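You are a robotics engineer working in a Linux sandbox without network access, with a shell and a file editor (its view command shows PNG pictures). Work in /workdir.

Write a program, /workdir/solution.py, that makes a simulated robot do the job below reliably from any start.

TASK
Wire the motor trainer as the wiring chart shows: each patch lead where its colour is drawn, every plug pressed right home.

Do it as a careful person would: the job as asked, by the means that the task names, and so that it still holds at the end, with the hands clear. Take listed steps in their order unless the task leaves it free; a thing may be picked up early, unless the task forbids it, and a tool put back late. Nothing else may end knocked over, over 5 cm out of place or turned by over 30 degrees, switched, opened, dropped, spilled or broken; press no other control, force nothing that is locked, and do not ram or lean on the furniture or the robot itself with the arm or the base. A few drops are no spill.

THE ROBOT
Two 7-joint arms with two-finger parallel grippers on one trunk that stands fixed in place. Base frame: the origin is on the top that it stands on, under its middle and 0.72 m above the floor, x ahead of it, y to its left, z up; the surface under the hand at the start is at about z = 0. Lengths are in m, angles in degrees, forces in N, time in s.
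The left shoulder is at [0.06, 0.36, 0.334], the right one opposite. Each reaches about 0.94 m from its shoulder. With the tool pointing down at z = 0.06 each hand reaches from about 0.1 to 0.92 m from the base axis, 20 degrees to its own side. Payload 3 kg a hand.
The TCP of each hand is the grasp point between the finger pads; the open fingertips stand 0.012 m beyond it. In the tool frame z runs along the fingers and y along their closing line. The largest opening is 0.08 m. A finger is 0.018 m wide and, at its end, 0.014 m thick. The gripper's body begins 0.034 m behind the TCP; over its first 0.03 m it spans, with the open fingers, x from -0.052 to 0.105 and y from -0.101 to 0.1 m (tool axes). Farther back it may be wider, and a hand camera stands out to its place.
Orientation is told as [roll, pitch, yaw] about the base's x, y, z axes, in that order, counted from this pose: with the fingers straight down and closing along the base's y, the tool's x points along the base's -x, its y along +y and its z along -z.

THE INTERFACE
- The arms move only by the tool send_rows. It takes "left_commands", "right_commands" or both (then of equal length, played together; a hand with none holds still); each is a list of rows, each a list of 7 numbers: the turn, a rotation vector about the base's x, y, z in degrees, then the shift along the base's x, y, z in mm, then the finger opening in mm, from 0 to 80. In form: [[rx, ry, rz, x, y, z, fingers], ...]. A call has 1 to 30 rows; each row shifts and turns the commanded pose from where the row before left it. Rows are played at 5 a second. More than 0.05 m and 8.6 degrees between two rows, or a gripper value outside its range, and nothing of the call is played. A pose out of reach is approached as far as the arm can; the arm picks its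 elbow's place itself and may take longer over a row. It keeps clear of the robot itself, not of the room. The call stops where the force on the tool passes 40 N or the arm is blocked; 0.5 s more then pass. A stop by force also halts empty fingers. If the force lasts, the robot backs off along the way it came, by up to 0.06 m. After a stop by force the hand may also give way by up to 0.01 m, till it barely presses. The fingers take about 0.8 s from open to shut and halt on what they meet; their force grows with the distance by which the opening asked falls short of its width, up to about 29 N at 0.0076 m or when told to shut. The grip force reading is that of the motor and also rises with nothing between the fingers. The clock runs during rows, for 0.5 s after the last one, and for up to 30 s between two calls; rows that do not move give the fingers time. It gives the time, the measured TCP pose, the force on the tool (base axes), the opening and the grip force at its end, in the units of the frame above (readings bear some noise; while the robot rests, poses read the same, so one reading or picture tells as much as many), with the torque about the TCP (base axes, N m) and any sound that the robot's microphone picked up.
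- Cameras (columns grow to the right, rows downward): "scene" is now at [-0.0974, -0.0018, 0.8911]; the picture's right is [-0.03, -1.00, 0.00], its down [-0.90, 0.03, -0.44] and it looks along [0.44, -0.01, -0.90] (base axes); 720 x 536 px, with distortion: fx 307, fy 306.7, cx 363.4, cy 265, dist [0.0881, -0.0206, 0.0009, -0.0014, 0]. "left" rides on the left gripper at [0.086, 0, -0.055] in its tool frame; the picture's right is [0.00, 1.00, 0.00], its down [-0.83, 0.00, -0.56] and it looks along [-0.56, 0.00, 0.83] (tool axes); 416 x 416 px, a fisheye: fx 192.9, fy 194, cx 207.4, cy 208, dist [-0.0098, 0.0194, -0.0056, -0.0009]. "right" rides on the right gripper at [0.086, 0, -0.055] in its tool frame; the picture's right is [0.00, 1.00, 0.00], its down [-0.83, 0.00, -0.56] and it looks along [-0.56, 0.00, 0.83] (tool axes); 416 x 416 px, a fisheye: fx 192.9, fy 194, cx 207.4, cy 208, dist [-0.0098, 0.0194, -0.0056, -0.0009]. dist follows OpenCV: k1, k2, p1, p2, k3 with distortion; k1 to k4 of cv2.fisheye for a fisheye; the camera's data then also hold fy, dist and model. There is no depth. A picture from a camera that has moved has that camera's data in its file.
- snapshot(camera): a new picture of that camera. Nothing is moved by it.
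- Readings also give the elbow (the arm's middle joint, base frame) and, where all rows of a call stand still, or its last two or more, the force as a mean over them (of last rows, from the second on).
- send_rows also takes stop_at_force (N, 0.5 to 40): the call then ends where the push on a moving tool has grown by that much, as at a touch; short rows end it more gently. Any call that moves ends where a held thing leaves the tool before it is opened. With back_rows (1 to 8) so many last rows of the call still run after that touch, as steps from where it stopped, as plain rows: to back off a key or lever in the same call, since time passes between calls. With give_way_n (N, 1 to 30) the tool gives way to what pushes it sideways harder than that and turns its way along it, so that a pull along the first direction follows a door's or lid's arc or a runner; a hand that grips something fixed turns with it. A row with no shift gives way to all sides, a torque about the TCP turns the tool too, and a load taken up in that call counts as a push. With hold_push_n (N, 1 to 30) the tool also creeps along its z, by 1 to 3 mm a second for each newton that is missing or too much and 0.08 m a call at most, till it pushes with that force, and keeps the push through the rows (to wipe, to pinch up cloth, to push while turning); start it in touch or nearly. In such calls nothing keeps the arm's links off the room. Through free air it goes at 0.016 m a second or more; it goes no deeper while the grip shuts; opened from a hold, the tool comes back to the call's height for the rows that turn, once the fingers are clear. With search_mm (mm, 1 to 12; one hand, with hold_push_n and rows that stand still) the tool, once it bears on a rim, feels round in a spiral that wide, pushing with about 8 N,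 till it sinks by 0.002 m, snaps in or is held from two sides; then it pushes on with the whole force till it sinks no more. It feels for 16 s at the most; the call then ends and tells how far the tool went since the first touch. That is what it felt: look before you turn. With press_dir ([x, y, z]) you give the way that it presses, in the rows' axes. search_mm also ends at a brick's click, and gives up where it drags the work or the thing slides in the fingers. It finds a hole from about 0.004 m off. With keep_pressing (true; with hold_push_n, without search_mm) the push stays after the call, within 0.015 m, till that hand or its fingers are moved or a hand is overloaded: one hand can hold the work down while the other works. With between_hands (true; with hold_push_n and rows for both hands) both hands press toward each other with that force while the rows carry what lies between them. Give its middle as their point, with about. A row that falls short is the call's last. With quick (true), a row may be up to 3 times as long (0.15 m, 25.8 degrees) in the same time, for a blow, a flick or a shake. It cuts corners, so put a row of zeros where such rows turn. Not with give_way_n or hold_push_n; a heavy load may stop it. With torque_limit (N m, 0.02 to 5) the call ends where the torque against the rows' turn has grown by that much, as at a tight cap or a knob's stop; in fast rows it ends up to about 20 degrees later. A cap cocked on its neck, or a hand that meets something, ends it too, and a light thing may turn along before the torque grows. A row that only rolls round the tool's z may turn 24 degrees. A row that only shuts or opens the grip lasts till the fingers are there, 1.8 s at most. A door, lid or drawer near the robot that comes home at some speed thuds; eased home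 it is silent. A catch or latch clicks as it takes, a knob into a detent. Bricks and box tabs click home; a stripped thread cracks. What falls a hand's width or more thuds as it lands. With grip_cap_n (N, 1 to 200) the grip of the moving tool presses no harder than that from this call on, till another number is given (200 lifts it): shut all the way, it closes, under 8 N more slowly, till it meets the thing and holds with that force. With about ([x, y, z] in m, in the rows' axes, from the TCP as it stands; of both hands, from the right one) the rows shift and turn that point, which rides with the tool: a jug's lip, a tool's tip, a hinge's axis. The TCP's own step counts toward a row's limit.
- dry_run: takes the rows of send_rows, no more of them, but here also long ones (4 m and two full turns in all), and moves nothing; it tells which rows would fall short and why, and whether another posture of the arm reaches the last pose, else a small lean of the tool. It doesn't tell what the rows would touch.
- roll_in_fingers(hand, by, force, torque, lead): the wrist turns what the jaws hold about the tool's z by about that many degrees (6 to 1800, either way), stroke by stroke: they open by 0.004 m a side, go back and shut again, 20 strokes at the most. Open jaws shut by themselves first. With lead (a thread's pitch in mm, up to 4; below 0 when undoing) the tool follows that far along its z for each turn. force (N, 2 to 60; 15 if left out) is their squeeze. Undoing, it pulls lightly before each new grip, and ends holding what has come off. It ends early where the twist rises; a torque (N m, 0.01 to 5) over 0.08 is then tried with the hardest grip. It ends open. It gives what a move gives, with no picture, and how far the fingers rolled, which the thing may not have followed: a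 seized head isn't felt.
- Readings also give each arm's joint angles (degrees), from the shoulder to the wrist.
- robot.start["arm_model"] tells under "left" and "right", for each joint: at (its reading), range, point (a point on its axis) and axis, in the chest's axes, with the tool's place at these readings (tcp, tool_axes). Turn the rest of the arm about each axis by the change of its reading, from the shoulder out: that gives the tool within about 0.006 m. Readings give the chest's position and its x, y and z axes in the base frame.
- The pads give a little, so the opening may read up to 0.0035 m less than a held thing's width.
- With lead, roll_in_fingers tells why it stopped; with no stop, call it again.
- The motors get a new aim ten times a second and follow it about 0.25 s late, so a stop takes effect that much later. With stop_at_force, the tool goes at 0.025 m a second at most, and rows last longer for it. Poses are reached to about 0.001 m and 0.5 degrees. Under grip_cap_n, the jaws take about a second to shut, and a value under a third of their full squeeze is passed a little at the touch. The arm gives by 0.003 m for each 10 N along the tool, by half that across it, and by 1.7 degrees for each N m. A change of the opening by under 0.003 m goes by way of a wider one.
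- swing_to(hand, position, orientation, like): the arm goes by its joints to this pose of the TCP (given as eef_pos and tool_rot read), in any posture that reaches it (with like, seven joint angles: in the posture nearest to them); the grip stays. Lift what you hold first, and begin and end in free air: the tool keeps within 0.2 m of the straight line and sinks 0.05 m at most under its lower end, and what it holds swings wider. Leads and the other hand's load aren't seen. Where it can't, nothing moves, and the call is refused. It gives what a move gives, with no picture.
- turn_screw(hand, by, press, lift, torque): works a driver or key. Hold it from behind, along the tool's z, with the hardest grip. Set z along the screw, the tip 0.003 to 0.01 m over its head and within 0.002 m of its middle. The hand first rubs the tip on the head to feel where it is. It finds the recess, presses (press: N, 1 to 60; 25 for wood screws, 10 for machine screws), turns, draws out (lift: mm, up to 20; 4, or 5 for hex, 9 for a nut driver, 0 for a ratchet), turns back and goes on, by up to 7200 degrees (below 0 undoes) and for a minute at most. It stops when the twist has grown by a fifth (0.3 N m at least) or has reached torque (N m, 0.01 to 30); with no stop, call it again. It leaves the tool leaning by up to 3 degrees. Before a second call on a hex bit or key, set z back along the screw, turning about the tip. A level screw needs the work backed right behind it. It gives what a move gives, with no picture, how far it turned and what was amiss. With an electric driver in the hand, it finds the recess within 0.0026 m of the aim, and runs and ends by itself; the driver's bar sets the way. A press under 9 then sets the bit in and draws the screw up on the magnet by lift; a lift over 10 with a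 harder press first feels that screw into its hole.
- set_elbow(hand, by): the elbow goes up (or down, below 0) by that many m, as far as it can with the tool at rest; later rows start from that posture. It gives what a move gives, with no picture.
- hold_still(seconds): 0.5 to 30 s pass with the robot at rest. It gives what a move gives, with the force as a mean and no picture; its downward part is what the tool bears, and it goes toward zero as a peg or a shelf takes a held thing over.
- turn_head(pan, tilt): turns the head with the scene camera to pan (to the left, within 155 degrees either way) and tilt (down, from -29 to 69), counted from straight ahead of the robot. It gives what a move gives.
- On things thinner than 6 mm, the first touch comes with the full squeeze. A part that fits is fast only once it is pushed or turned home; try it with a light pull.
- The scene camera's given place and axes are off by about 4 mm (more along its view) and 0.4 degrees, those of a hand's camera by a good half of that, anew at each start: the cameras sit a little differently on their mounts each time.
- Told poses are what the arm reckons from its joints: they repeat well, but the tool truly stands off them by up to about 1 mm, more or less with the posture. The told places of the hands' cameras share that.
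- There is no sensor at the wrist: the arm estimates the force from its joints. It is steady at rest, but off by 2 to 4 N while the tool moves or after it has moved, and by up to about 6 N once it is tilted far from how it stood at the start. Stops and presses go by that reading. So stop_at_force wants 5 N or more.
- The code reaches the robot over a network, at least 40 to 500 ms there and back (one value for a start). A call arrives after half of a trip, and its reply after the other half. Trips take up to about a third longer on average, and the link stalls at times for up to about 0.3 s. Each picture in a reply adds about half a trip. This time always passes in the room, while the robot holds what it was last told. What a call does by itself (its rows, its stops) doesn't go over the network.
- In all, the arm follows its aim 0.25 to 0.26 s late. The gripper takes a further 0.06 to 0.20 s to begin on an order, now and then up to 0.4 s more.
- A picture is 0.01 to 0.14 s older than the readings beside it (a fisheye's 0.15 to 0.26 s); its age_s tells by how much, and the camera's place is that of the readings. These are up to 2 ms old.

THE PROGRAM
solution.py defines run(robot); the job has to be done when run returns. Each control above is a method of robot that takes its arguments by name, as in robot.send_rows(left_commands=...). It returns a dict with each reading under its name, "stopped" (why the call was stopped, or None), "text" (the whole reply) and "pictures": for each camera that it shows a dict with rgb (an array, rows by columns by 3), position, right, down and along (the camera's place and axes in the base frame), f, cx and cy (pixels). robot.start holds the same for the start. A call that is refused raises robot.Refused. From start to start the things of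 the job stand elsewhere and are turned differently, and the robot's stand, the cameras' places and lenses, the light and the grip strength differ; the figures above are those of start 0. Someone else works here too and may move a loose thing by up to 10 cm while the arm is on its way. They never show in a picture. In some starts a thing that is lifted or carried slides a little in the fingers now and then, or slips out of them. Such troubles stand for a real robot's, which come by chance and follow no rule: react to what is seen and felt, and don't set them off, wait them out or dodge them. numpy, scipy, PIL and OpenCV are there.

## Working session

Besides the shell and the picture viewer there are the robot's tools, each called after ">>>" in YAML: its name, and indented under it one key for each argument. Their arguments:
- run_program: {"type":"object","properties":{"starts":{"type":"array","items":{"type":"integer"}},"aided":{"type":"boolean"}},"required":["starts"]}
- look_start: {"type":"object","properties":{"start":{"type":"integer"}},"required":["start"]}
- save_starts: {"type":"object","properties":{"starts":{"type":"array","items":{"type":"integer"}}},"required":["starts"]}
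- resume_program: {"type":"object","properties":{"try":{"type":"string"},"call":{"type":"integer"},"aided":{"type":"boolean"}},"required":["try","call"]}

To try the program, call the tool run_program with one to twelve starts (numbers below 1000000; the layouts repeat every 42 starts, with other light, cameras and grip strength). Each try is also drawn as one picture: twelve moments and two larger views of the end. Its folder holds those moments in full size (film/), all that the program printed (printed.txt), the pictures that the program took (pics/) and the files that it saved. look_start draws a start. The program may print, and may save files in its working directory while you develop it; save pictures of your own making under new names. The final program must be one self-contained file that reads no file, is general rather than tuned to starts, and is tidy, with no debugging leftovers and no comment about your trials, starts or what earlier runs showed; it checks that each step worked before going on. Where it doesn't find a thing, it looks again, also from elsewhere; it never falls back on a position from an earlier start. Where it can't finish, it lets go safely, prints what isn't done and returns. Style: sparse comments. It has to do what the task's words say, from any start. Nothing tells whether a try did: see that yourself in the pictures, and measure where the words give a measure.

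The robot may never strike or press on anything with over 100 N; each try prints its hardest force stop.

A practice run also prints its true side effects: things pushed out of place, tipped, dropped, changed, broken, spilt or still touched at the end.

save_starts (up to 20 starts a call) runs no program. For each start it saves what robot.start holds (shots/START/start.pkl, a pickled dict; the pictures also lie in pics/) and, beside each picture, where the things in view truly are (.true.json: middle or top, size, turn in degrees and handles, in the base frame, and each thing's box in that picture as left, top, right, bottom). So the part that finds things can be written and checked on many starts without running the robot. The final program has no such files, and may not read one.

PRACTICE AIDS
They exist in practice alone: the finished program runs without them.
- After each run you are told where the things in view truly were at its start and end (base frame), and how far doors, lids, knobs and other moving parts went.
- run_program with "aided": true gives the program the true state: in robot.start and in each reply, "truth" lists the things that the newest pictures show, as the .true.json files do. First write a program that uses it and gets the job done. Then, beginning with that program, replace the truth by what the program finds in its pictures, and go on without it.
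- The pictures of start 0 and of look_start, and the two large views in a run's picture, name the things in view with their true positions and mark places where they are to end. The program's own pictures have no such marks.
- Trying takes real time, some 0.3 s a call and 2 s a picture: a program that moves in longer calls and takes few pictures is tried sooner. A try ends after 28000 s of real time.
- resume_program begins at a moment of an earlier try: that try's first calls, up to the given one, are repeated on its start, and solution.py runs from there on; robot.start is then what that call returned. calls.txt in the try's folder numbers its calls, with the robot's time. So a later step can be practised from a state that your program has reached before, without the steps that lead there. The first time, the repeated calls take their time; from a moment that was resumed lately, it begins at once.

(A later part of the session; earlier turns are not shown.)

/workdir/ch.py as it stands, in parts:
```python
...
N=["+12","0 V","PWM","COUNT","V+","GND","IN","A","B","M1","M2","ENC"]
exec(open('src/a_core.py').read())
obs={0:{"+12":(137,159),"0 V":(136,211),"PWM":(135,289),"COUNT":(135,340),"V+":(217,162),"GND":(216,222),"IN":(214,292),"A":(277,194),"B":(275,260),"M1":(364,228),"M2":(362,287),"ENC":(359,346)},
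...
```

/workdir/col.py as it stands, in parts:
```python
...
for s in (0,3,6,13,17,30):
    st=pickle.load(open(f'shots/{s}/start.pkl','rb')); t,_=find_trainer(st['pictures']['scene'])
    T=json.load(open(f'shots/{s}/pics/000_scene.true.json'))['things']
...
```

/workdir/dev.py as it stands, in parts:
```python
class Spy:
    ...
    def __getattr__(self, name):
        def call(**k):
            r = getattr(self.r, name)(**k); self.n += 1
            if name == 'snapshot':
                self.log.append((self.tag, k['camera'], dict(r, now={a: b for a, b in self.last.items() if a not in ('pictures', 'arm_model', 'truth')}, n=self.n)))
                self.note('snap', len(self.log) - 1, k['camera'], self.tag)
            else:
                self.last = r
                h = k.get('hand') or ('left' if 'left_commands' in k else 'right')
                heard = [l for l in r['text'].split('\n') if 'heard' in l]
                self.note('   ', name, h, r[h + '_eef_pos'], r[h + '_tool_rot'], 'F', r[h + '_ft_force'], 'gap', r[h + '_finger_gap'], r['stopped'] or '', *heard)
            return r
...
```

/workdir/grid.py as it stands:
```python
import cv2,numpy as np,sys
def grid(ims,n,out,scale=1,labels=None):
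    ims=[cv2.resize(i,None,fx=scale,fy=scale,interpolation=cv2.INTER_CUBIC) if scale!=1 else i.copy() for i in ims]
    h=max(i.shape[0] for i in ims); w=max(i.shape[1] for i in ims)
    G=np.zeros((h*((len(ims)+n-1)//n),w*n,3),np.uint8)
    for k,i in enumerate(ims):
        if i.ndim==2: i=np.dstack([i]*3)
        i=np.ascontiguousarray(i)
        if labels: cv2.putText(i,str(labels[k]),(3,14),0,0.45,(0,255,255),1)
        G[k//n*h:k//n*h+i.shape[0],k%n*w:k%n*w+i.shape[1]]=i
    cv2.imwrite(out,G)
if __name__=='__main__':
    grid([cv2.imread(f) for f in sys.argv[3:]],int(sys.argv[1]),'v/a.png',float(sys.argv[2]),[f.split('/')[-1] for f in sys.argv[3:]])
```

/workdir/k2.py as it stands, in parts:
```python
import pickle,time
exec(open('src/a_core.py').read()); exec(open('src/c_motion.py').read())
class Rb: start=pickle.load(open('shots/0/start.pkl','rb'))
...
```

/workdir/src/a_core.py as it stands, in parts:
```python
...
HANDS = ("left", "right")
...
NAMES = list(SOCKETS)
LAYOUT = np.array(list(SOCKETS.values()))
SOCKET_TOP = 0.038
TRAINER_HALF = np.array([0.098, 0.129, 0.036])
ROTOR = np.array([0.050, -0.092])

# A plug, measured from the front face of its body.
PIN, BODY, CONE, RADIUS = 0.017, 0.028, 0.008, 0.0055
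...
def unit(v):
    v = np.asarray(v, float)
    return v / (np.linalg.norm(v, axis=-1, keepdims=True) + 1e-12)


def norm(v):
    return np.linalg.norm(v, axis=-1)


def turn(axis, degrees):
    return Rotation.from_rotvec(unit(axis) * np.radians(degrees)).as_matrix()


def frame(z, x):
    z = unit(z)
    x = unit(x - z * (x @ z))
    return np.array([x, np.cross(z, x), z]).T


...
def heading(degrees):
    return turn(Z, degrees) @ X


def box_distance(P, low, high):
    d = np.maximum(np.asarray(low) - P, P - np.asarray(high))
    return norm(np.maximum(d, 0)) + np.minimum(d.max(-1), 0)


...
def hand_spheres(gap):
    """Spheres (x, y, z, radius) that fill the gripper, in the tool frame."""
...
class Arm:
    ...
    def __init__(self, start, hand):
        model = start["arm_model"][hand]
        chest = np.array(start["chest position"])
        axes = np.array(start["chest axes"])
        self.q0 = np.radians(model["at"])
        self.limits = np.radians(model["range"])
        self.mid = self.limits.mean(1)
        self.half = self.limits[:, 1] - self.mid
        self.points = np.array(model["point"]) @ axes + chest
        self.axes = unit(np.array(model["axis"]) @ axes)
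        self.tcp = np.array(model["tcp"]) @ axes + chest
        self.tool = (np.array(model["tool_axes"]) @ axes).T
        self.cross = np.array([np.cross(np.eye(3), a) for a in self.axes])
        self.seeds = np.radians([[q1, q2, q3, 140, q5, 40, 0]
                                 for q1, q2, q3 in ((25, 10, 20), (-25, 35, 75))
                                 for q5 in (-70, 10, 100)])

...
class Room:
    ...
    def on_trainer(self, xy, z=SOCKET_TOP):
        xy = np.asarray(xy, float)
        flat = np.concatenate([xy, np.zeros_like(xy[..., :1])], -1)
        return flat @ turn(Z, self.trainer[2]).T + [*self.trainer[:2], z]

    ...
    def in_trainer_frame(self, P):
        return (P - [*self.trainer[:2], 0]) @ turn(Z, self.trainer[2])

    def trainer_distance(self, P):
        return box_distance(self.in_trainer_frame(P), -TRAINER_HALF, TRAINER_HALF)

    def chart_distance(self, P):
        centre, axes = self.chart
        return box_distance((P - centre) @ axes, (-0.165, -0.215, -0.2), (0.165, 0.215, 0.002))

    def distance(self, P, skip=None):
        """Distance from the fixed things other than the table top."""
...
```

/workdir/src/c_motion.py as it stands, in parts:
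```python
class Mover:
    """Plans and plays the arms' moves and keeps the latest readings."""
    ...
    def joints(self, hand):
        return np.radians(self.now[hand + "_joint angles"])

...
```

```bash
cd /workdir
python3 - <<'E'
import re
s=open('src/a_core.py').read()
s=s.replace('''# A plug, measured''','''# The chart repeats the face, enlarged, on a leaning board.
CHART_LEAN, CHART_SCALE, CHART_MIDDLE, CHART_HEIGHT, CHART_WIDTH = 30.0, 1.377, 0.139, 0.303, 0.424

# Hue and saturation of the leads' colours, with the trainer's face taken as white.
HUES = {"red": (0, 0.66), "orange": (22, 0.68), "yellow": (47, 0.64), "green": (137, 0.52), "blue": (-137, 0.58)}
COLOURS = [*HUES, "black"]

# A plug, measured''')
s=s.replace('''    def chart_distance(self, P):
        centre, axes = self.chart
        return box_distance((P - centre) @ axes, (-0.165, -0.215, -0.2), (0.165, 0.215, 0.002))
''','''    def chart_frame(self):
        """The middle of the chart's foot, and its axes: up the face, to the left, out of the face."""
        return np.array([*self.chart[:2], 0]), turn(Z, self.chart[2]) @ turn(Y, CHART_LEAN - 90)

    def chart_distance(self, P):
        foot, axes = self.chart_frame()
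        half = CHART_WIDTH / 2
        return box_distance((P - foot) @ axes, (-0.01, -half, -0.2), (CHART_HEIGHT, half, 0))
''')
open('src/a_core.py','w').write(s)
E
cat > src/b_vision.py <<'E'


def ramp(x, low, high):
    return np.clip((x - low) / (high - low), 0, 1)


def climb(score, x, spread, rounds=12, n=120):
    """Maximises a score that takes many guesses at once."""
    rng = np.random.default_rng(1)
    x, spread = np.array(x, float), np.array(spread, float)
    shape, best = np.diag(spread), x
    for _ in range(rounds):
        guesses = x + rng.normal(size=(n, len(x))) @ shape
        guesses[0], guesses[1] = x, best
        values = score(guesses)
        top = guesses[np.argsort(-values)[:n // 8]]
        best, value = top[0], values.max()
        steps = top - x
        cover = 0.3 * shape.T @ shape + 0.7 * steps.T @ steps / len(top) + np.diag(0.01 * spread + 1e-9) ** 2
        x, shape = top.mean(0), np.linalg.cholesky(cover).T
    return best, value


def box_depth(origin, rays, low, high):
    """How far rays go until they enter a box, and through which pair of faces."""
    rays = np.where(np.abs(rays) < 1e-6, 1e-6, rays)
    a, b = (np.asarray(low) - origin) / rays, (np.asarray(high) - origin) / rays
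    enter, leave = np.minimum(a, b), np.maximum(a, b).min(-1)
    depth = enter.max(-1)
    return np.where((depth < leave) & (depth > 0), depth, np.inf), enter.argmax(-1)


class Camera:
    """What is learnt about one camera: how it sits on its mount and what it shows as white."""

    def __init__(self):
        self.mount = np.zeros(6)
        self.white = np.ones(3)
        self.grid = None


class View:
    """A picture with its geometry. `robot` holds the spheres of the arms when it was taken."""

    def __init__(self, picture, camera, robot):
        self.picture, self.camera, self.robot = picture, camera, robot
        self.rgb = picture["rgb"].astype(np.float32)
        self.fisheye = picture.get("model") == "fisheye"
        self.f = np.array([picture["f"], picture.get("fy", picture["f"])])
        self.centre = np.array([picture["cx"], picture["cy"]])
        self.dist = np.array(picture.get("dist", [0] * 5), float)
        self.place(camera.mount)

    def place(self, mount):
        axes = np.array([self.picture[k] for k in ("right", "down", "along")])
        self.position = self.picture["position"] + mount[:3] @ axes
        self.axes = Rotation.from_rotvec(mount[3:]).as_matrix().T @ axes
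        self.maps, self.depth = {}, None
        return self

    def bend(self, q):
        d = self.dist
        if self.fisheye:
            r = norm(q[..., :2]) + 1e-12
            t = np.arctan2(r, q[..., 2])
            s = t * t
            return q[..., :2] * (t * (1 + s * (d[0] + s * (d[1] + s * (d[2] + s * d[3])))) / r)[..., None]
        a, b = np.moveaxis(q[..., :2] / np.maximum(q[..., 2:], 1e-3), -1, 0)
        s = a * a + b * b
        m = np.minimum(s, 3)
        k = 1 + m * (d[0] + m * (d[1] + m * d[4]))
        return np.stack([a * k + 2 * d[2] * a * b + d[3] * (s + 2 * a * a),
                         b * k + 2 * d[3] * a * b + d[2] * (s + 2 * b * b)], -1)

    def project(self, P):
        return self.bend((P - self.position) @ self.axes.T) * self.f + self.centre

    def local_rays(self, uv):
        want = (np.asarray(uv, float) - self.centre) / self.f
        guess = want
        for _ in range(6):
            r = norm(guess)[..., None] + 1e-12
            q = np.concatenate([guess * np.sin(r) / r, np.cos(r)] if self.fisheye else [guess, 1 + 0 * r], -1)
            guess = guess + want - self.bend(q)
        return unit(q)

    def rays(self, uv):
        return self.local_rays(uv) @ self.axes

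    def read(self, image, P):
        uv = np.clip(self.project(P), -5, 2000).astype(np.float32)
        flat = uv.reshape(-1, 2)
        padded = np.resize(flat, (-(-len(flat) // 256), 256, 2))
        values = cv2.remap(image, padded[..., 0], padded[..., 1], cv2.INTER_LINEAR)
        return values.reshape(-1, *image.shape[2:])[:len(flat)].reshape(*uv.shape[:-1], *image.shape[2:])

    def survey(self, room):
        """Works out for each pixel how far off the known things are, and where they are dark."""
        height, width = self.rgb.shape[:2]
        if self.camera.grid is None:
            pixels = np.stack(np.meshgrid(np.arange(width), np.arange(height)), -1)
            self.camera.grid = self.local_rays(pixels).astype(np.float32)
        rays = self.camera.grid[::2, ::2] @ self.axes
        depth, dark = np.full(rays.shape[:2], 9.0), np.zeros(rays.shape[:2], bool)
        if room.chart is not None:
            foot, axes = room.chart_frame()
            half = CHART_WIDTH / 2
            depth = np.minimum(depth, box_depth((self.position - foot) @ axes, rays @ axes,
                                                (0, -half, -0.02), (CHART_HEIGHT, half, -0.006))[0])
        if room.trainer is not None:
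            origin, local = room.in_trainer_frame(self.position), rays @ turn(Z, room.trainer[2])
            low, high = TRAINER_HALF * [-1, -1, 0], TRAINER_HALF
            depth = np.minimum(depth, box_depth(origin, local, low, high)[0])
            reach, face = box_depth(origin, local, low - 0.0015, high + 0.0015)
            dark = np.isfinite(reach) & (face != 2)
        depth, dark = (cv2.resize(a.astype(np.float32), (width, height), interpolation=cv2.INTER_NEAREST)
                       for a in (depth, dark))
        centres, radii = self.robot
        away = norm(centres - self.position)
        ring = np.radians(np.arange(0, 360, 20))
        for i in np.argsort(-away):
            way = (centres[i] - self.position) / away[i]
            if away[i] > 1.1 * radii[i] and way @ self.axes[2] > (0.05 if self.fisheye else 0.3):
                a, b = frame(way, self.axes[0] + 0.3 * self.axes[1]).T[:2]
                size = radii[i] / np.sqrt(1 - (radii[i] / away[i]) ** 2)
                rim = centres[i] + size * (np.cos(ring)[:, None] * a + np.sin(ring)[:, None] * b)
                outline = np.clip(self.project(rim), -3000, 3000).round().astype(np.int32)
                cv2.fillConvexPoly(depth, outline, float(away[i]))
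                cv2.fillConvexPoly(dark, outline, 1.0)
        if self.fisheye:
            depth[self.camera.grid[..., 2] < 0.5] = 0
        self.depth, self.dark = depth, dark
        return self

    def sees(self, P):
        return self.read(self.depth, P) > norm(P - self.position) - 0.002

    def shade(self):
        if "shade" not in self.maps:
            rgb = self.rgb / self.camera.white.astype(np.float32)
            value = rgb.max(2)
            a, b = rgb[..., 0] - (rgb[..., 1] + rgb[..., 2]) / 2, 0.866 * (rgb[..., 1] - rgb[..., 2])
            bright = np.percentile(value[self.depth > 0][::7], 85)
            self.maps["shade"] = np.degrees(np.arctan2(b, a)), np.hypot(a, b) / (value + 8), value / bright
        return self.maps["shade"]

    def likeness(self, colour):
        """From -1 to 1: how much each pixel has that colour. 0 where the picture cannot tell."""
        if colour not in self.maps:
            hue, saturation, value = self.shade()
            if colour == "black":
                like = ramp(value, 0.56, 0.30) * ramp(saturation, 0.36, 0.24)
                like = np.minimum(like, 1 - 0.5 * self.dark)
            else:
                centre, full = HUES[colour]
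                off = (hue - centre + 180) % 360 - 180
                below, above = {"red": (25, 11), "orange": (11, 12), "yellow": (13, 25)}.get(colour, (25, 25))
                like = ramp(off, -below - 3, 3 - below) * ramp(off, above + 3, above - 3)
                like *= ramp(saturation, 0.22 if colour == "blue" else 0.1, 0.9 * full) * ramp(value, 0.12, 0.22)
            self.maps[colour] = (2 * like - 1).astype(np.float32)
        return self.maps[colour]


def flat_grid(xs, ys, z):
    return np.stack(np.meshgrid(xs, ys, [z], indexing="ij"), -1)[:, :, 0]


def place_layout(pose):
    return np.c_[LAYOUT, np.zeros(len(LAYOUT))] @ turn(Z, pose[2]).T + [pose[0], pose[1], SOCKET_TOP]


def find_trainer(view):
    """The pose (x, y, yaw) at which the twelve sockets fall on dark spots, or None."""
    step, pad = 0.002, 70
    xs, ys = np.arange(0.1, 0.68, step), np.arange(-0.35, 0.38, step)
    grey = np.log(view.read(view.rgb, flat_grid(xs, ys, SOCKET_TOP)).max(2) + 10)
    spots = cv2.morphologyEx(grey, cv2.MORPH_BLACKHAT, np.ones((13, 13), np.uint8))
    spots = cv2.GaussianBlur(spots, (0, 0), 2.0) - cv2.GaussianBlur(spots, (0, 0), 5.0)
    spots = np.pad(np.sqrt(np.clip(spots, 0, 0.25)), pad)
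    best, pose = 2.6, None
    for yaw in np.arange(-36, 36.1, 1.5):
        offsets = np.round(place_layout((0, 0, yaw))[:, :2] / step).astype(int) + pad
        total = sum(spots[i:i + len(xs), j:j + len(ys)] for i, j in offsets)
        i, j = np.unravel_index(total.argmax(), total.shape)
        if total[i, j] > best:
            best, pose = total[i, j], np.array([xs[i], ys[j], yaw])
    return pose


def find_socket(view, near):
    """The middle of the dark ring next to `near`, or None if it is not seen whole."""
    steps = np.arange(-30, 31) * 0.0004
    patch = flat_grid(steps, steps, 0)
    radius, grey = norm(patch), view.rgb.max(2)
    for turns in range(5):
        values = view.read(grey, near + patch)
        light = np.percentile(values, 80) + 1
        weight = np.maximum(ramp(values, 0.8 * light, 0.5 * light), (radius < 0.004) * (turns > 1))
        weight = weight * (radius < (0.011 if turns < 2 else 0.0083)) + 1e-9
        near = near + (patch * weight[..., None]).sum((0, 1)) / weight.sum()
    whole = 6.3 < np.sqrt(weight.sum() * 0.16 / np.pi) < 7.6 and view.sees(near + patch[::10, ::10] * 0.6).all()
    return near if whole else None


def calibrate(views, trainer):
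    """Finds the mount of the views' camera and the trainer's pose. Returns the pose, or None."""
    camera = views[0].camera
    x = np.r_[camera.mount, trainer]
    for _ in range(2):
        seen = []
        for view in views:
            depth = view.depth
            view.place(x[:6]).depth = depth
            found = [(i, find_socket(view, P)) for i, P in enumerate(place_layout(x[6:]))]
            seen += [(view, [i for i, P in found if P is not None],
                      view.project(np.reshape([P for _, P in found if P is not None], (-1, 3))), depth)]
        if sum(len(which) >= 5 for _, which, _, _ in seen) < min(3, len(views)):
            return None

        def errors(x):
            sockets = place_layout(x[6:])
            pixels = [(view.place(x[:6]).project(sockets[which]) - uv).ravel() for view, which, uv, _ in seen]
            return np.concatenate(pixels + [0.3 * x[:3] / 0.004, 0.3 * x[3:6] / 0.008])

        fit = least_squares(errors, x, loss="soft_l1", f_scale=0.3, x_scale=[0.001] * 8 + [0.3])
        x = fit.x
        for view, _, _, depth in seen:
            view.place(x[:6]).depth = depth
    if np.median(np.abs(fit.fun)) > 0.6:
        return None
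    camera.mount = x[:6]
    return x[6:]


def learn_white(view, room):
    face = room.on_trainer(flat_grid(np.linspace(-0.07, 0.05, 20), np.linspace(-0.1, 0.1, 20), 0)[..., :2])
    white = np.median(view.read(view.rgb, face).reshape(-1, 3), 0) + 1
    view.camera.white = white / white.mean()


def chart_dots(poses):
    """The twelve dots for each chart pose (x, y, yaw)."""
    up = CHART_MIDDLE + CHART_SCALE * LAYOUT[:, 0]
    lean, yaw = np.radians(CHART_LEAN), np.radians(poses[:, 2:])
    back, left = up * np.sin(lean), CHART_SCALE * LAYOUT[:, 1]
    return np.stack([poses[:, :1] + back * np.cos(yaw) - left * np.sin(yaw),
                     poses[:, 1:2] + back * np.sin(yaw) + left * np.cos(yaw), up * np.cos(lean) + 0 * yaw], -1)


def find_chart(view):
    """The pose at which the chart's dots fall on spots of ink, or None."""
    size = 0.0085 * view.f[0] / norm(view.position - [0.55, 0, 0.14])
    ink = -np.log((view.rgb / view.camera.white).min(2) + 20).astype(np.float32)
    spots = cv2.GaussianBlur(ink, (0, 0), 0.7 * size) - cv2.GaussianBlur(ink, (0, 0), 1.6 * size)
    spots = np.sqrt(np.clip(spots, 0, 0.25))

    def score(poses):
        return view.read(spots, chart_dots(poses)).mean(1)

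    poses = np.stack(np.meshgrid(np.arange(0.38, 0.64, 0.007), np.arange(-0.2, 0.3, 0.007),
                                 np.arange(-36, 37, 4.0)), -1).reshape(-1, 3)
    starts = poses[np.argsort(-score(poses))[:3]]
    pose, value = max((climb(score, start, (0.004, 0.004, 2)) for start in starts), key=lambda fit: fit[1])
    return pose if value > 0.28 else None


def read_chart(view, pose):
    """The two sockets of each colour, or None if the dots are not plain to see."""
    dots = chart_dots(pose[None])[0]
    around = np.array([(0, 0, 0), (0, 1, 0), (0, -1, 0), (0.5, 0, 0.87), (-0.5, 0, -0.87)]) * 0.002
    likeness = np.array([view.read(view.likeness(c), dots[:, None] + around).mean(1) for c in COLOURS])
    slots, chosen = linear_sum_assignment(-np.repeat(likeness, 2, 0))
    if (likeness[slots // 2, chosen] <= likeness.max(0)[chosen] - 1e-6).any() or likeness.max(0).min() < -0.4:
        return None
    return {colour: [NAMES[j] for j in chosen[2 * i:2 * i + 2]] for i, colour in enumerate(COLOURS)}


def plug_outline():
    """Points on a plug's outline: along, across, rim bulge, outward (across, along), weight."""
    rows = [(a, s * RADIUS, 0, s, 0, 0.46 / 12) for a in np.linspace(-0.002, 0.002 - BODY, 6) for s in (-1, 1)]
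    for angle in np.radians([30, 55, 125, 150]):
        rows += [(0, RADIUS * np.cos(angle), RADIUS * np.sin(angle), 0.5 * np.cos(angle), 1, 0.34 / 4)]
    rows += [(-BODY - a, s * 0.003, 0, s, 0, 0.2 / 4) for a in (0.0045, 0.007) for s in (-1, 1)]
    return np.array(rows).T


OUTLINE = plug_outline()


def plug_evidence(view, colour, F, U, blur=0.0):
    """How well plugs with faces F and pins along U fit the picture (-1 to 1), and the share in sight."""
    along, across, bulge, out_across, out_along, weight = (a[:, None] for a in OUTLINE)
    spine = F[:, None] + along * U[:, None]
    sight = spine - view.position
    away = norm(sight)[..., None]
    sight = sight / away
    side = unit(np.cross(U[:, None], sight))
    ahead = np.cross(sight, side)
    edge = spine + across * side + bulge * np.abs((sight * U[:, None]).sum(2, keepdims=True)) * ahead
    step = np.maximum(blur, np.clip(1.3 * away / view.f[0], 0.0009, 0.003)) * (out_across * side + out_along * ahead)
    like = view.likeness(colour)
    fit = np.minimum(view.read(like, edge - step), 1) - view.read(like, edge + step)
    inside = view.read(like, spine + 0.4 * across * side - 0.002 * out_along * ahead)
    seen = view.sees(edge) * weight[:, 0]
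    return (seen * (0.4 * fit + 0.3 * inside - 0.1)).sum(1), seen.sum(1)


def tilted(u, angles):
    """Directions turned from u sideways and upward by small angles (radians)."""
    up, side = frame(u, Z if abs(u[2]) < 0.9 else X).T[:2]
    return unit(u + angles[:, :1] * side + angles[:, 1:] * up)


class Plug:
    def __init__(self, face, pin, score=0.0):
        self.face, self.pin, self.score = face, pin, score

    def at(self, along):
        return self.face + np.multiply.outer(along, self.pin)

    @property
    def middle(self):
        return self.at(-BODY / 2)


def resting(room, F, U):
    """Favours plugs that lie on the table or the trainer, and forbids plugs inside them."""
    ends = F[:, None] + np.array([PIN, 0, -BODY])[:, None] * U[:, None]
    over = np.minimum(ends[..., 2], room.trainer_distance(ends))
    over = over - np.array([0.002, RADIUS, RADIUS]) * np.sqrt(1.0001 - U[:, 2:] ** 2)
    lowest = over.min(1)
    return np.minimum(lowest, 0) * 60 - 0.12 * ramp(lowest, 0, 0.008) - 0.12 * ramp(np.abs(U[:, 2]), 0, 0.5)


def fit_plug(views, colour, plug, room, spread=0.003):
    def unpack(x):
        U = tilted(plug.pin, x[:, 3:])
        return plug.middle + x[:, :3] + U * BODY / 2, U

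    def score(x, blur):
        F, U = unpack(x)
        return sum(plug_evidence(view, colour, F, U, blur)[0] for view in views) + resting(room, F, U)

    x, _ = climb(lambda x: score(x, 0.002), np.zeros(5), [spread] * 3 + [0.2] * 2, 5, 80)
    x, _ = climb(lambda x: score(x, 0), x, [0.001] * 3 + [0.08] * 2, 7, 80)
    F, U = unpack(x[None])
    fits, seen = np.array([plug_evidence(view, colour, F, U) for view in views])[..., 0].T
    return Plug(F[0], U[0], fits.sum() / max(seen.sum(), 0.9))


def find_plugs(views, colour, room, within, count=2):
    """The loose plugs of a colour, best first. `within` tells for points whether to look there."""
    heights = np.r_[RADIUS, np.arange(0.012, 0.11, 0.005)] if len(views) > 1 else np.array([RADIUS, 0.042])
    star = np.array([[0, 0], [1, 0], [-1, 0], [0, 1], [0, -1]]) * 0.003
    seeds = []
    for view in views:
        like = cv2.GaussianBlur(view.likeness(colour), (0, 0), 1.0)
        row, column = np.nonzero((like > 0.15) & (view.depth > 0.07))
        rays = view.camera.grid[row, column] @ view.axes
        rays = rays[rays[:, 2] < -0.15]
        P = view.position + rays[:, None] * ((heights - view.position[2]) / rays[:, 2:])[..., None]
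        P = P[view.sees(P)]
        seeds.append(P[np.unique(np.round(P / 0.003), axis=0, return_index=True)[1]])
    P = np.concatenate(seeds)
    P = P[within(P) & (room.distance(P) > 0.002)]
    if not len(P):
        return []
    thick = 0.15 * (P[:, 2] < 0.006)
    for view in views:
        side = unit(np.cross(P - view.position, view.axes[1]))
        up = unit(np.cross(P - view.position, side))
        spots = P[:, None] + star[:, :1] * side[:, None] + star[:, 1:] * up[:, None]
        thick = thick + view.read(view.likeness(colour), spots).mean(1) * view.sees(P)
    picked = []
    while len(picked) < 36 and thick.max() > 0.1:
        picked.append(P[thick.argmax()])
        thick[norm(P - picked[-1]) < 0.006] = -9
    if not picked:
        return []
    ways = np.array([turn(Z, yaw) @ turn(Y, dip) @ X for dip, step in ((0, 12), (30, 24), (-30, 24), (60, 45))
                     for yaw in range(0, 360, step)] + [-Z])
    U = np.tile(ways, (len(picked) * 2, 1))
    F = np.repeat(picked * 2, len(ways), 0) + U * np.repeat([0.011, 0.017], len(U) // 2)[:, None]
    value = sum(plug_evidence(view, colour, F, U, 0.0025)[0] for view in views) + np.maximum(resting(room, F, U), -0.3)
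    middles, found = F - U * BODY / 2, []
    for _ in range(2 * count + 2):
        i = value.argmax()
        if value[i] < 0.1:
            break
        plug = fit_plug(views, colour, Plug(F[i], U[i]), room)
        for middle, pin in ((middles[i], U[i]), (plug.middle, plug.pin)):
            value[(norm(middles - middle) < 0.012) & (U @ pin > -0.3)] = -9
        found.append(plug)
    plugs = []
    for plug in sorted(found, key=lambda p: -p.score):
        if plug.score > 0.42 and all(norm(plug.middle - p.middle) > 0.0095 + 0.012 * abs(
                unit(plug.middle - p.middle) @ p.pin) for p in plugs):
            plugs.append(plug)
    return plugs[:count]
E
cat > t1.py <<'E'
import pickle,time,json,sys
for f in ('a_core','b_vision','c_motion'): exec(open(f'src/{f}.py').read())
from grid import grid
np.set_printoptions(precision=4,suppress=True,linewidth=170)
def spheres(m,now):
    S=[m.arms[h].spheres(np.radians(now[h+'_joint angles'])[None],now[h+'_finger_gap']) for h in HANDS]
    return np.concatenate([s[0][0] for s in S]),np.concatenate([s[1] for s in S])
def load(s):
    class Rb: start=pickle.load(open(f'shots/{s}/start.pkl','rb'))
    return Mover(Rb),Rb.start
def draw(v,plugs,im=None,k=2):
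    im=cv2.resize(v.picture['rgb'][...,::-1],None,fx=k,fy=k,interpolation=cv2.INTER_CUBIC) if im is None else im
    for p in plugs:
        n=unit(np.cross(p.pin,p.face-v.position))*RADIUS
        P=np.array([p.at(PIN),p.face,p.face+n,p.at(-BODY)+n,p.at(-BODY)-n,p.face-n,p.face])
        cv2.polylines(im,[((v.project(P)*k+(k-1)/2)*8).round().astype(np.int32)],False,(255,0,255),1,cv2.LINE_AA,3)
        cv2.putText(im,'%.2f'%p.score,tuple((v.project(p.at(PIN))*k).astype(int)),0,0.4,(255,0,255),1)
    return im
if __name__=='__main__':
    for s in range(40):
        m,st=load(s); v=View(st['pictures']['scene'],Camera(),spheres(m,st)); t=time.time()
        m.room.trainer=find_trainer(v); learn_white(v,m.room); m.room.chart=find_chart(v)
        w=None
        if m.room.chart is not None: w=read_chart(v.survey(m.room),m.room.chart)
        ok=w and {k:set(x) for k,x in w.items()}==dict(red={'+12','V+'},black={'0 V','GND'},yellow={'PWM','IN'},blue={'A','M2'},green={'B','M1'},orange={'COUNT','ENC'})
        print(s,m.room.trainer,m.room.chart,ok,'%.1f'%(time.time()-t))
E
python3 t1.py
```

```text
0 [ 0.36   0.026 -1.5  ] [ 0.4992  0.0413 -2.6243] True 0.5
1 [ 0.378  0.016 -1.5  ] [0.5282 0.0322 2.8396] True 0.5
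2 [0.364 0.02  0.   ] [ 0.5329  0.0386 -1.4997] True 0.5
3 [ 0.362  0.026 -1.5  ] [ 0.5132  0.1159 -8.3   ] True 0.4
4 [ 0.364  0.028 -1.5  ] [0.5008 0.1017 1.8206] True 0.4
5 [ 0.362  0.018 -1.5  ] [ 0.5067  0.0193 -6.0352] True 0.4
6 [0.356 0.124 0.   ] [0.486  0.2116 4.9403] True 0.4
7 [ 0.364  0.018 -1.5  ] [0.5305 0.0533 0.2692] True 0.4
8 [ 0.364  0.022 -1.5  ] [0.5427 0.0286 0.1   ] True 0.4
9 [ 0.312  0.034 -1.5  ] [0.4575 0.0286 5.4778] True 0.4
10 [ 0.368  0.02  -1.5  ] [ 0.5351  0.0565 -3.6649] True 0.4
11 [ 0.374  0.024 -1.5  ] [0.5052 0.1315 6.6868] True 0.4
12 [ 0.368  0.024 -1.5  ] [0.5043 0.0543 1.2785] True 0.4
13 [ 0.368  0.014 -1.5  ] [ 0.5297  0.0971 -5.0885] None 0.4
14 [ 0.364  0.02  -1.5  ] [ 0.5389  0.0589 -0.6394] True 0.4
15 [ 0.368  0.02  -1.5  ] [ 0.5288  0.0459 -2.3226] True 0.4
16 [0.36  0.074 0.   ] [0.5357 0.0796 0.4259] None 0.4
17 [0.36  0.118 0.   ] [0.4943 0.1712 1.5095] True 0.4
18 [ 0.366  0.028 -1.5  ] [ 0.5467  0.0614 -1.8381] True 0.4
19 [ 0.358  0.026 -1.5  ] [ 0.5339  0.1494 -2.0584] None 0.4
20 [0.358 0.022 0.   ] [ 0.5019  0.0013 -9.4407] True 0.4
21 [ 0.358  0.022 -1.5  ] [ 0.5052 -0.0102 -1.5879] True 0.4
22 [0.36  0.018 0.   ] [0.5039 0.1266 9.4432] True 0.4
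23 [ 0.366  0.014 -3.   ] [ 0.5232  0.0939 -0.7049] True 0.4
24 [ 0.372  0.016 -1.5  ] [0.4918 0.0752 1.102 ] True 0.5
25 [0.368 0.016 0.   ] [ 0.5175  0.0766 -8.9034] True 0.4
26 [ 0.37   0.024 -1.5  ] [ 0.5363 -0.0057 -2.8722] True 0.4
27 [ 0.322  0.066 -3.   ] [0.4736 0.1643 3.8503] True 0.4
28 [ 0.368  0.026 -1.5  ] [0.5131 0.038  8.8368] True 0.4
29 [ 0.36   0.018 -1.5  ] [ 0.4847 -0.0015 -1.3327] True 0.4
30 [ 0.308  0.02  -1.5  ] [0.4431 0.0056 6.0331] True 0.4
31 [ 0.37   0.018 -1.5  ] [ 0.5293  0.0984 -3.3301] True 0.5
32 [ 0.366  0.016 -1.5  ] [0.5162 0.1169 1.595 ] True 0.5
33 [ 0.358  0.02  -1.5  ] [ 0.5073 -0.0173  4.5929] True 0.6
34 [ 0.364  0.03  -1.5  ] [ 0.5079 -0.0092 -5.3786] True 0.5
35 [ 0.362  0.022 -1.5  ] [ 0.5259 -0.0822 -3.1066] True 0.5
36 [0.368 0.02  0.   ] [ 0.5096  0.1447 -2.3022] True 0.5
37 [0.374 0.02  0.   ] [ 0.5247  0.0673 -5.2918] True 0.5
38 [ 0.316  0.074 -1.5  ] [ 0.4704 -0.0132  3.8429] True 0.5
39 [ 0.366  0.018 -1.5  ] [0.5381 0.0777 2.2385] True 0.5
```

```bash
cd /workdir && cat > t2.py <<'E'
exec(open('t1.py').read().split("if __name__")[0])
ims=[];E=[]
for s in (0,3,6,13,17,30):
    m,st=load(s); v=View(st['pictures']['scene'],Camera(),spheres(m,st))
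    m.room.trainer=find_trainer(v); learn_white(v,m.room); m.room.chart=find_chart(v)
    L=pickle.load(open(f'runs/011_start{s}/log.pkl','rb')); V={}
    for h in HANDS:
        cam=Camera(); V[h]=[]; c0=st['pictures'][h]; A0=np.array([c0[k] for k in ('right','down','along')]); p0,R0=m.pose(h)
        for tag,c,r in L:
            if c==h and tag=='a':
                pic=r['pictures'][h]; D=np.array([pic[k] for k in ('right','down','along')]).T@A0; R=D@R0; p=pic['position']-D@(c0['position']-p0)
                S=hand_spheres(0.08); V[h].append(View(pic,cam,(p+S[:,:3]@R.T,S[:,3])).survey(m.room))
        t=time.time(); tr=calibrate(V[h],find_trainer(V[h][0])); m.room.trainer=tr; learn_white(V[h][0],m.room)
        print(s,h,cam.mount[:3]*1000,np.degrees(cam.mount[3:]),tr,'%.1f'%(time.time()-t))
    T=json.load(open(f'shots/{s}/pics/000_scene.true.json'))['things']
    views=[V['right'][0],V['right'][2],V['left'][2]]
    for v in views: v.survey(m.room)
    allp=[]; t=time.time()
    for c in COLOURS:
        P=find_plugs(views,c,m.room,lambda P:(P[:,1]>-0.42)&(P[:,0]>0.03)); allp+=P
        for p in P:
            for x in T:
                if x['name']==c+' banana plug' and norm(p.middle-x['centre'])<0.015:
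                    u=-heading(x['yaw']+90); d=p.face-x['centre']; E.append([d@u*1000,d@np.cross(Z,u)*1000,p.face[2]*1000,np.degrees(np.arccos(p.pin@u)),p.score])
        print('   ',c,[round(p.score,2) for p in P],end='')
    print(time.time()-t)
    ims.append(draw(views[0],allp)[:600])
E=np.array(E); print(len(E),np.median(E,0),E.std(0),E.max(0),E.min(0))
grid(ims,2,'v/a.png')
E
python3 t2.py
```

```text
Traceback (most recent call last):
  File "/workdir/t2.py", line 13, in <module>
    t=time.time(); tr=calibrate(V[h],find_trainer(V[h][0])); m.room.trainer=tr; learn_white(V[h][0],m.room)
                                                                                ~~~~~~~~~~~^^^^^^^^^^^^^^^^
  File "<string>", line 236, in learn_white
  File "<string>", line 201, in on_trainer
TypeError: 'NoneType' object is not subscriptable
```

View /workdir/v/a.png

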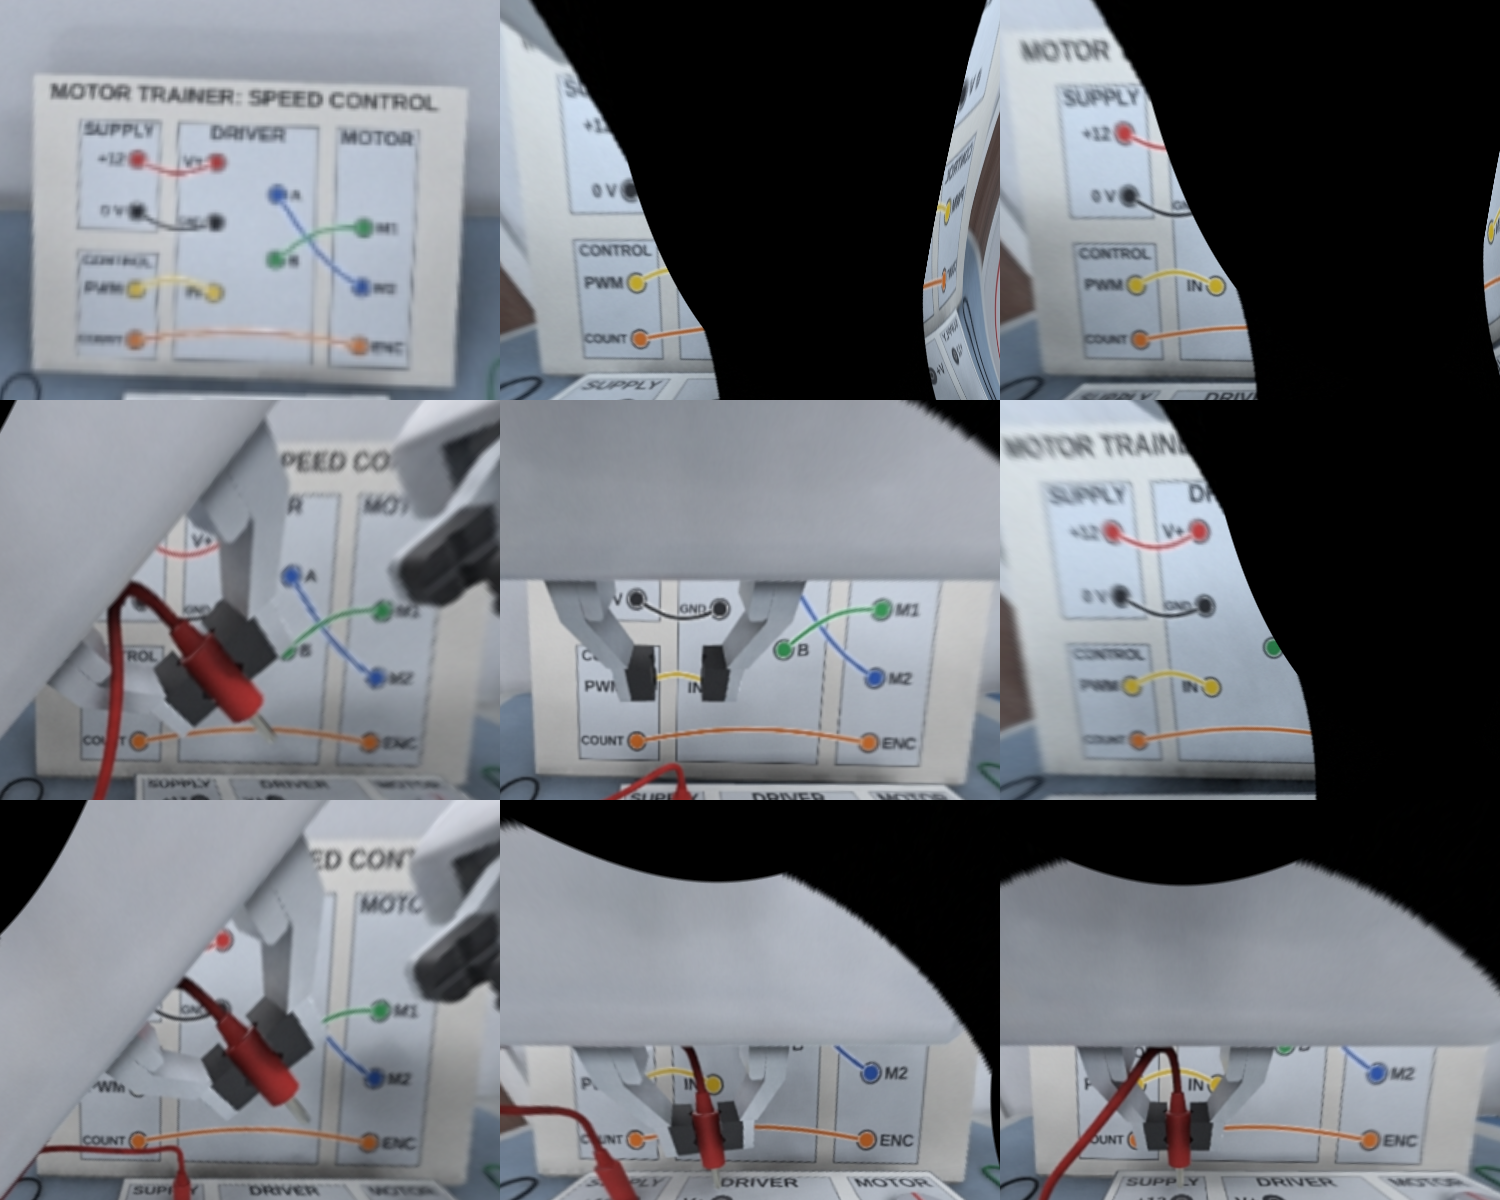

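```bash
cd /workdir && sed 's/^        t=time.time(); tr=calibrate.*/        v=V[h][0]; tr=find_trainer(v); print(tr,[find_socket(v,P) is not None for P in place_layout(tr)],v.sees(place_layout(tr))); grid([np.clip(v.depth*600,0,255).astype(np.uint8),v.picture["rgb"],(v.dark*255).astype(np.uint8)],3,"v\/a.png"); sys.exit()/' t2.py > t3.py && python3 t3.py
```

```text
[ 0.362  0.022 -1.5  ] [True, True, True, True, True, True, True, True, True, True, True, True] [ True  True  True  True  True  True  True  True  True  True  True  True]
```

View /workdir/v/a.png

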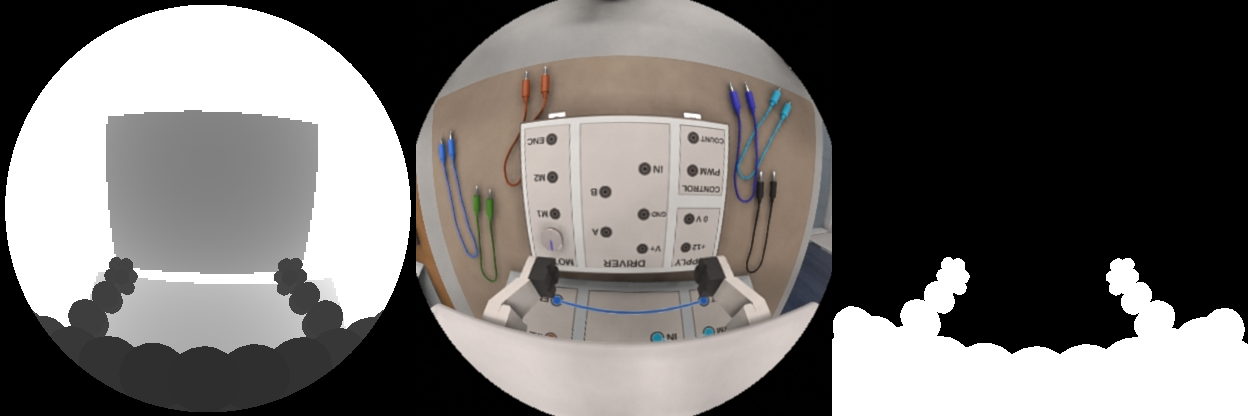

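```bash
cd /workdir && sed -i 's/^        x = fit.x$/        x = fit.x; print(x,np.median(np.abs(fit.fun)),[len(w) for _,w,_,_ in seen])/' src/b_vision.py && python3 t2.py 2>&1 | head; sed -i 's/^        x = fit.x;.*/        x = fit.x/' src/b_vision.py
```

```text
[-0.002   0.0026 -0.0042 -0.0024  0.0028 -0.0065  0.3652  0.0217  0.0568] 0.1068637072205405 [12, 12, 12, 12, 12]
Traceback (most recent call last):
  File "/workdir/t2.py", line 13, in <module>
    t=time.time(); tr=calibrate(V[h],find_trainer(V[h][0])); m.room.trainer=tr; learn_white(V[h][0],m.room)
                                                                                ~~~~~~~~~~~^^^^^^^^^^^^^^^^
  File "<string>", line 236, in learn_white
  File "<string>", line 201, in on_trainer
TypeError: 'NoneType' object is not subscriptable
```

```bash
cd /workdir && python3 - <<'E'
s=open('src/b_vision.py').read()
s=s.replace('''        self.place(camera.mount)
''','''        self.maps, self.depth, self.dark = {}, None, None
        self.place(camera.mount)
''')
s=s.replace('''        self.maps, self.depth = {}, None
        return self''','''        return self''')
s=s.replace('''        self.depth, self.dark = depth, dark
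''','''        self.maps, self.depth, self.dark = {}, depth, dark
''')
s=s.replace("[..., 2] < 0.5] = 0","[..., 2] < 0.46] = 0")
s=s.replace('''    def sees(self, P):
        return self.read(self.depth, P) > norm(P - self.position) - 0.002''','''    def sees(self, P, slack=0.002):
        return self.read(self.depth, P) > norm(P - self.position) - slack''')
s=s.replace("view.sees(near + patch[::10, ::10] * 0.6).all()","view.sees(near + patch[::10, ::10] * 0.6, 0.02).all()")
s=s.replace('''            depth = view.depth
            view.place(x[:6]).depth = depth
''','''            view.place(x[:6])
''')
s=s.replace('''(-1, 3))), depth)]''','''(-1, 3))))]''').replace("for _, which, _, _ in seen","for _, which, _ in seen").replace("for view, which, uv, _ in seen","for view, which, uv in seen")
s=s.replace('''        for view, _, _, depth in seen:
            view.place(x[:6]).depth = depth
''','')
s=s.replace('''    camera.mount = x[:6]
    return x[6:]''','''    camera.mount = x[:6]
    for view in views:
        view.place(camera.mount)
    return x[6:]''')
open('src/b_vision.py','w').write(s)
E
python3 t2.py
```

```text
0 left [-1.9769  2.5878 -4.2354] [-0.137   0.1586 -0.3711] [0.3652 0.0217 0.0558] 1.1
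0 right [-0.8697  2.203  -0.5235] [ 0.0235 -0.056   0.2487] [ 0.3638  0.0199 -0.185 ] 1.1
    red [np.float64(0.85), np.float64(0.84)]    orange [np.float64(0.69), np.float64(0.62)]    yellow [np.float64(0.9), np.float64(0.86)]    green [np.float64(0.78), np.float64(0.76)]    blue [np.float64(0.82), np.float64(0.81)]    black [np.float64(0.79), np.float64(0.74)]2.8014631271362305
3 left [ 2.8041  0.9149 -4.217 ] [-0.0964  0.2303 -0.1985] [ 0.3651  0.0186 -0.0562] 1.1
3 right [-0.169   3.7681 -2.0397] [ 0.0614 -0.0377  0.0211] [ 0.3651  0.02   -0.2054] 1.1
    red [np.float64(0.86), np.float64(0.86)]    orange [np.float64(0.81), np.float64(0.76)]    yellow [np.float64(0.77), np.float64(0.72)]    green [np.float64(0.81), np.float64(0.8)]    blue [np.float64(0.87), np.float64(0.86)]    black [np.float64(0.79), np.float64(0.71)]2.6234538555145264
6 left [-0.4603  1.5407 -5.534 ] [ 0.0926  0.1323 -0.346 ] [0.3647 0.123  0.2204] 1.1
6 right [ 0.5876  1.4963 -8.0729] [ 0.173   0.1633 -0.1702] [0.3636 0.1222 0.0992] 1.1
    red [np.float64(0.87), np.float64(0.85)]    orange [np.float64(0.82), np.float64(0.75)]Traceback (most recent call last):
  File "/workdir/t2.py", line 20, in <module>
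    P=find_plugs(views,c,m.room,lambda P:(P[:,1]>-0.42)&(P[:,0]>0.03)); allp+=P
  File "<string>", line 361, in find_plugs
  File "<string>", line 136, in sees
  File "<string>", line 94, in read
cv2.error: OpenCV(4.12.0) /io/opencv/modules/imgproc/src/imgwarp.cpp:1703: error: (-215:Assertion failed) !_map1.empty() in function 'remap'
```

View /workdir/v/a.png

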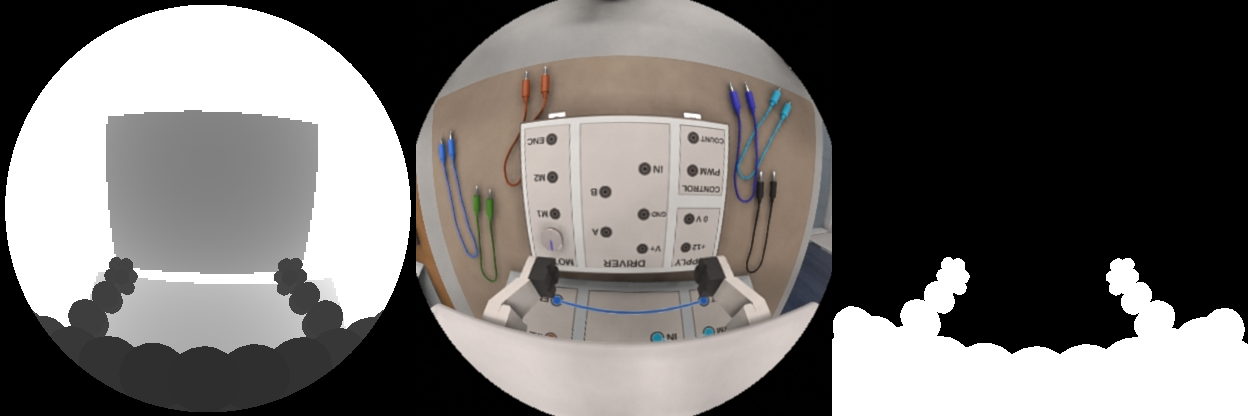

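```bash
cd /workdir && python3 - <<'E'
s=open('src/b_vision.py').read()
s=s.replace("padded = np.resize(flat, (-(-len(flat) // 256), 256, 2))","padded = np.resize(flat, (len(flat) // 256 + 1, 256, 2))")
s=s.replace("return Plug(F[0], U[0], fits.sum() / max(seen.sum(), 0.9))","return Plug(F[0], U[0], float(fits.sum() / max(seen.sum(), 0.9)))")
open('src/b_vision.py','w').write(s)
s=open('src/a_core.py').read()
s=s.replace("SOCKET_TOP = 0.038","SOCKET_TOP = 0.0355").replace("0.129, 0.036]","0.129, 0.035]")
open('src/a_core.py','w').write(s)
E
python3 t2.py
```

```text
0 left [-1.9929  1.9524 -1.8374] [-0.1442  0.1611 -0.3522] [0.3652 0.0217 0.0363] 1.6
0 right [-0.8793  1.5491  1.8646] [ 0.0134 -0.0524  0.2522] [ 0.3638  0.0199 -0.1888] 1.6
    red [0.84, 0.82]    orange [0.69, 0.61]    yellow [0.9, 0.86]    green [0.76, 0.75]    blue [0.8, 0.8]    black [0.8, 0.74]2.8826169967651367
3 left [ 2.7869  0.2649 -1.8311] [-0.1055  0.2351 -0.1947] [ 0.3651  0.0186 -0.0602] 1.1
3 right [-0.1812  3.1131  0.3422] [ 0.0501 -0.0336  0.0245] [ 0.3651  0.02   -0.2082] 1.1
    red [0.87, 0.86]    orange [0.83, 0.74]    yellow [0.76]    green [0.81, 0.8]    blue [0.88, 0.87]    black [0.84, 0.8]2.638111114501953
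6 left [-0.4652  0.907  -3.1335] [ 0.088   0.1289 -0.2984] [0.3648 0.123  0.1693] 1.1
6 right [ 0.6068  0.8002 -5.7148] [ 0.1558  0.157  -0.1279] [0.3637 0.1222 0.0522] 1.2
    red [0.85, 0.84]    orange [0.82, 0.75]    yellow [0.74, 0.73]    green [0.84, 0.82]    blue [0.87, 0.85]    black [0.59, 0.56]3.287543296813965
13 left [-1.8245  2.1551 -0.0971] [-0.0162 -0.0025 -0.1249] [ 0.3655  0.0203 -0.1285] 1.2
13 right [ 1.4484 -0.5505 -5.5328] [-0.0954  0.1813 -0.1624] [ 0.3645  0.02   -0.0881] 1.2
    red [0.88, 0.84]    orange [0.75, 0.73]    yellow [0.86, 0.84]    green [0.78, 0.76]    blue [0.9, 0.89]    black [0.71, 0.61]3.2106499671936035
17 left [ 4.5057 -0.6115 -1.847 ] [-0.1389 -0.0222  0.0206] [ 0.364   0.1224 -0.1716] 1.2
17 right [-2.0866  2.3521 -1.6821] [ 0.062   0.3408 -0.2954] [ 0.3646  0.1213 -0.1408] 1.1
    red [0.82, 0.82]    orange [0.82, 0.8]    yellow [0.69, 0.68]    green [0.82, 0.81]    blue [0.88, 0.87]    black [0.73]2.828558921813965
30 left [ 0.4662  0.8844 -4.4849] [ 0.3104 -0.0917 -0.115 ] [ 0.3145  0.0212 -0.0769] 1.1
30 right [0.7374 1.3207 1.7597] [ 0.1676 -0.0763 -0.1664] [ 0.3146  0.0202 -0.1355] 1.1
    red [0.88, 0.88]    orange [0.88, 0.87]    yellow [0.81, 0.66]    green [0.81, 0.79]    blue [0.81, 0.8]    black [0.81, 0.75]3.1862599849700928
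48 [ 9.2977 -0.2224  5.8585 10.5093  0.8214] [ 5.0343  3.5987  3.9104 26.4664  0.0453] [ 13.8887  15.4301  17.2224 177.9741   0.9046] [-23.289   -6.7962   5.3686   0.0748   0.7265]
```

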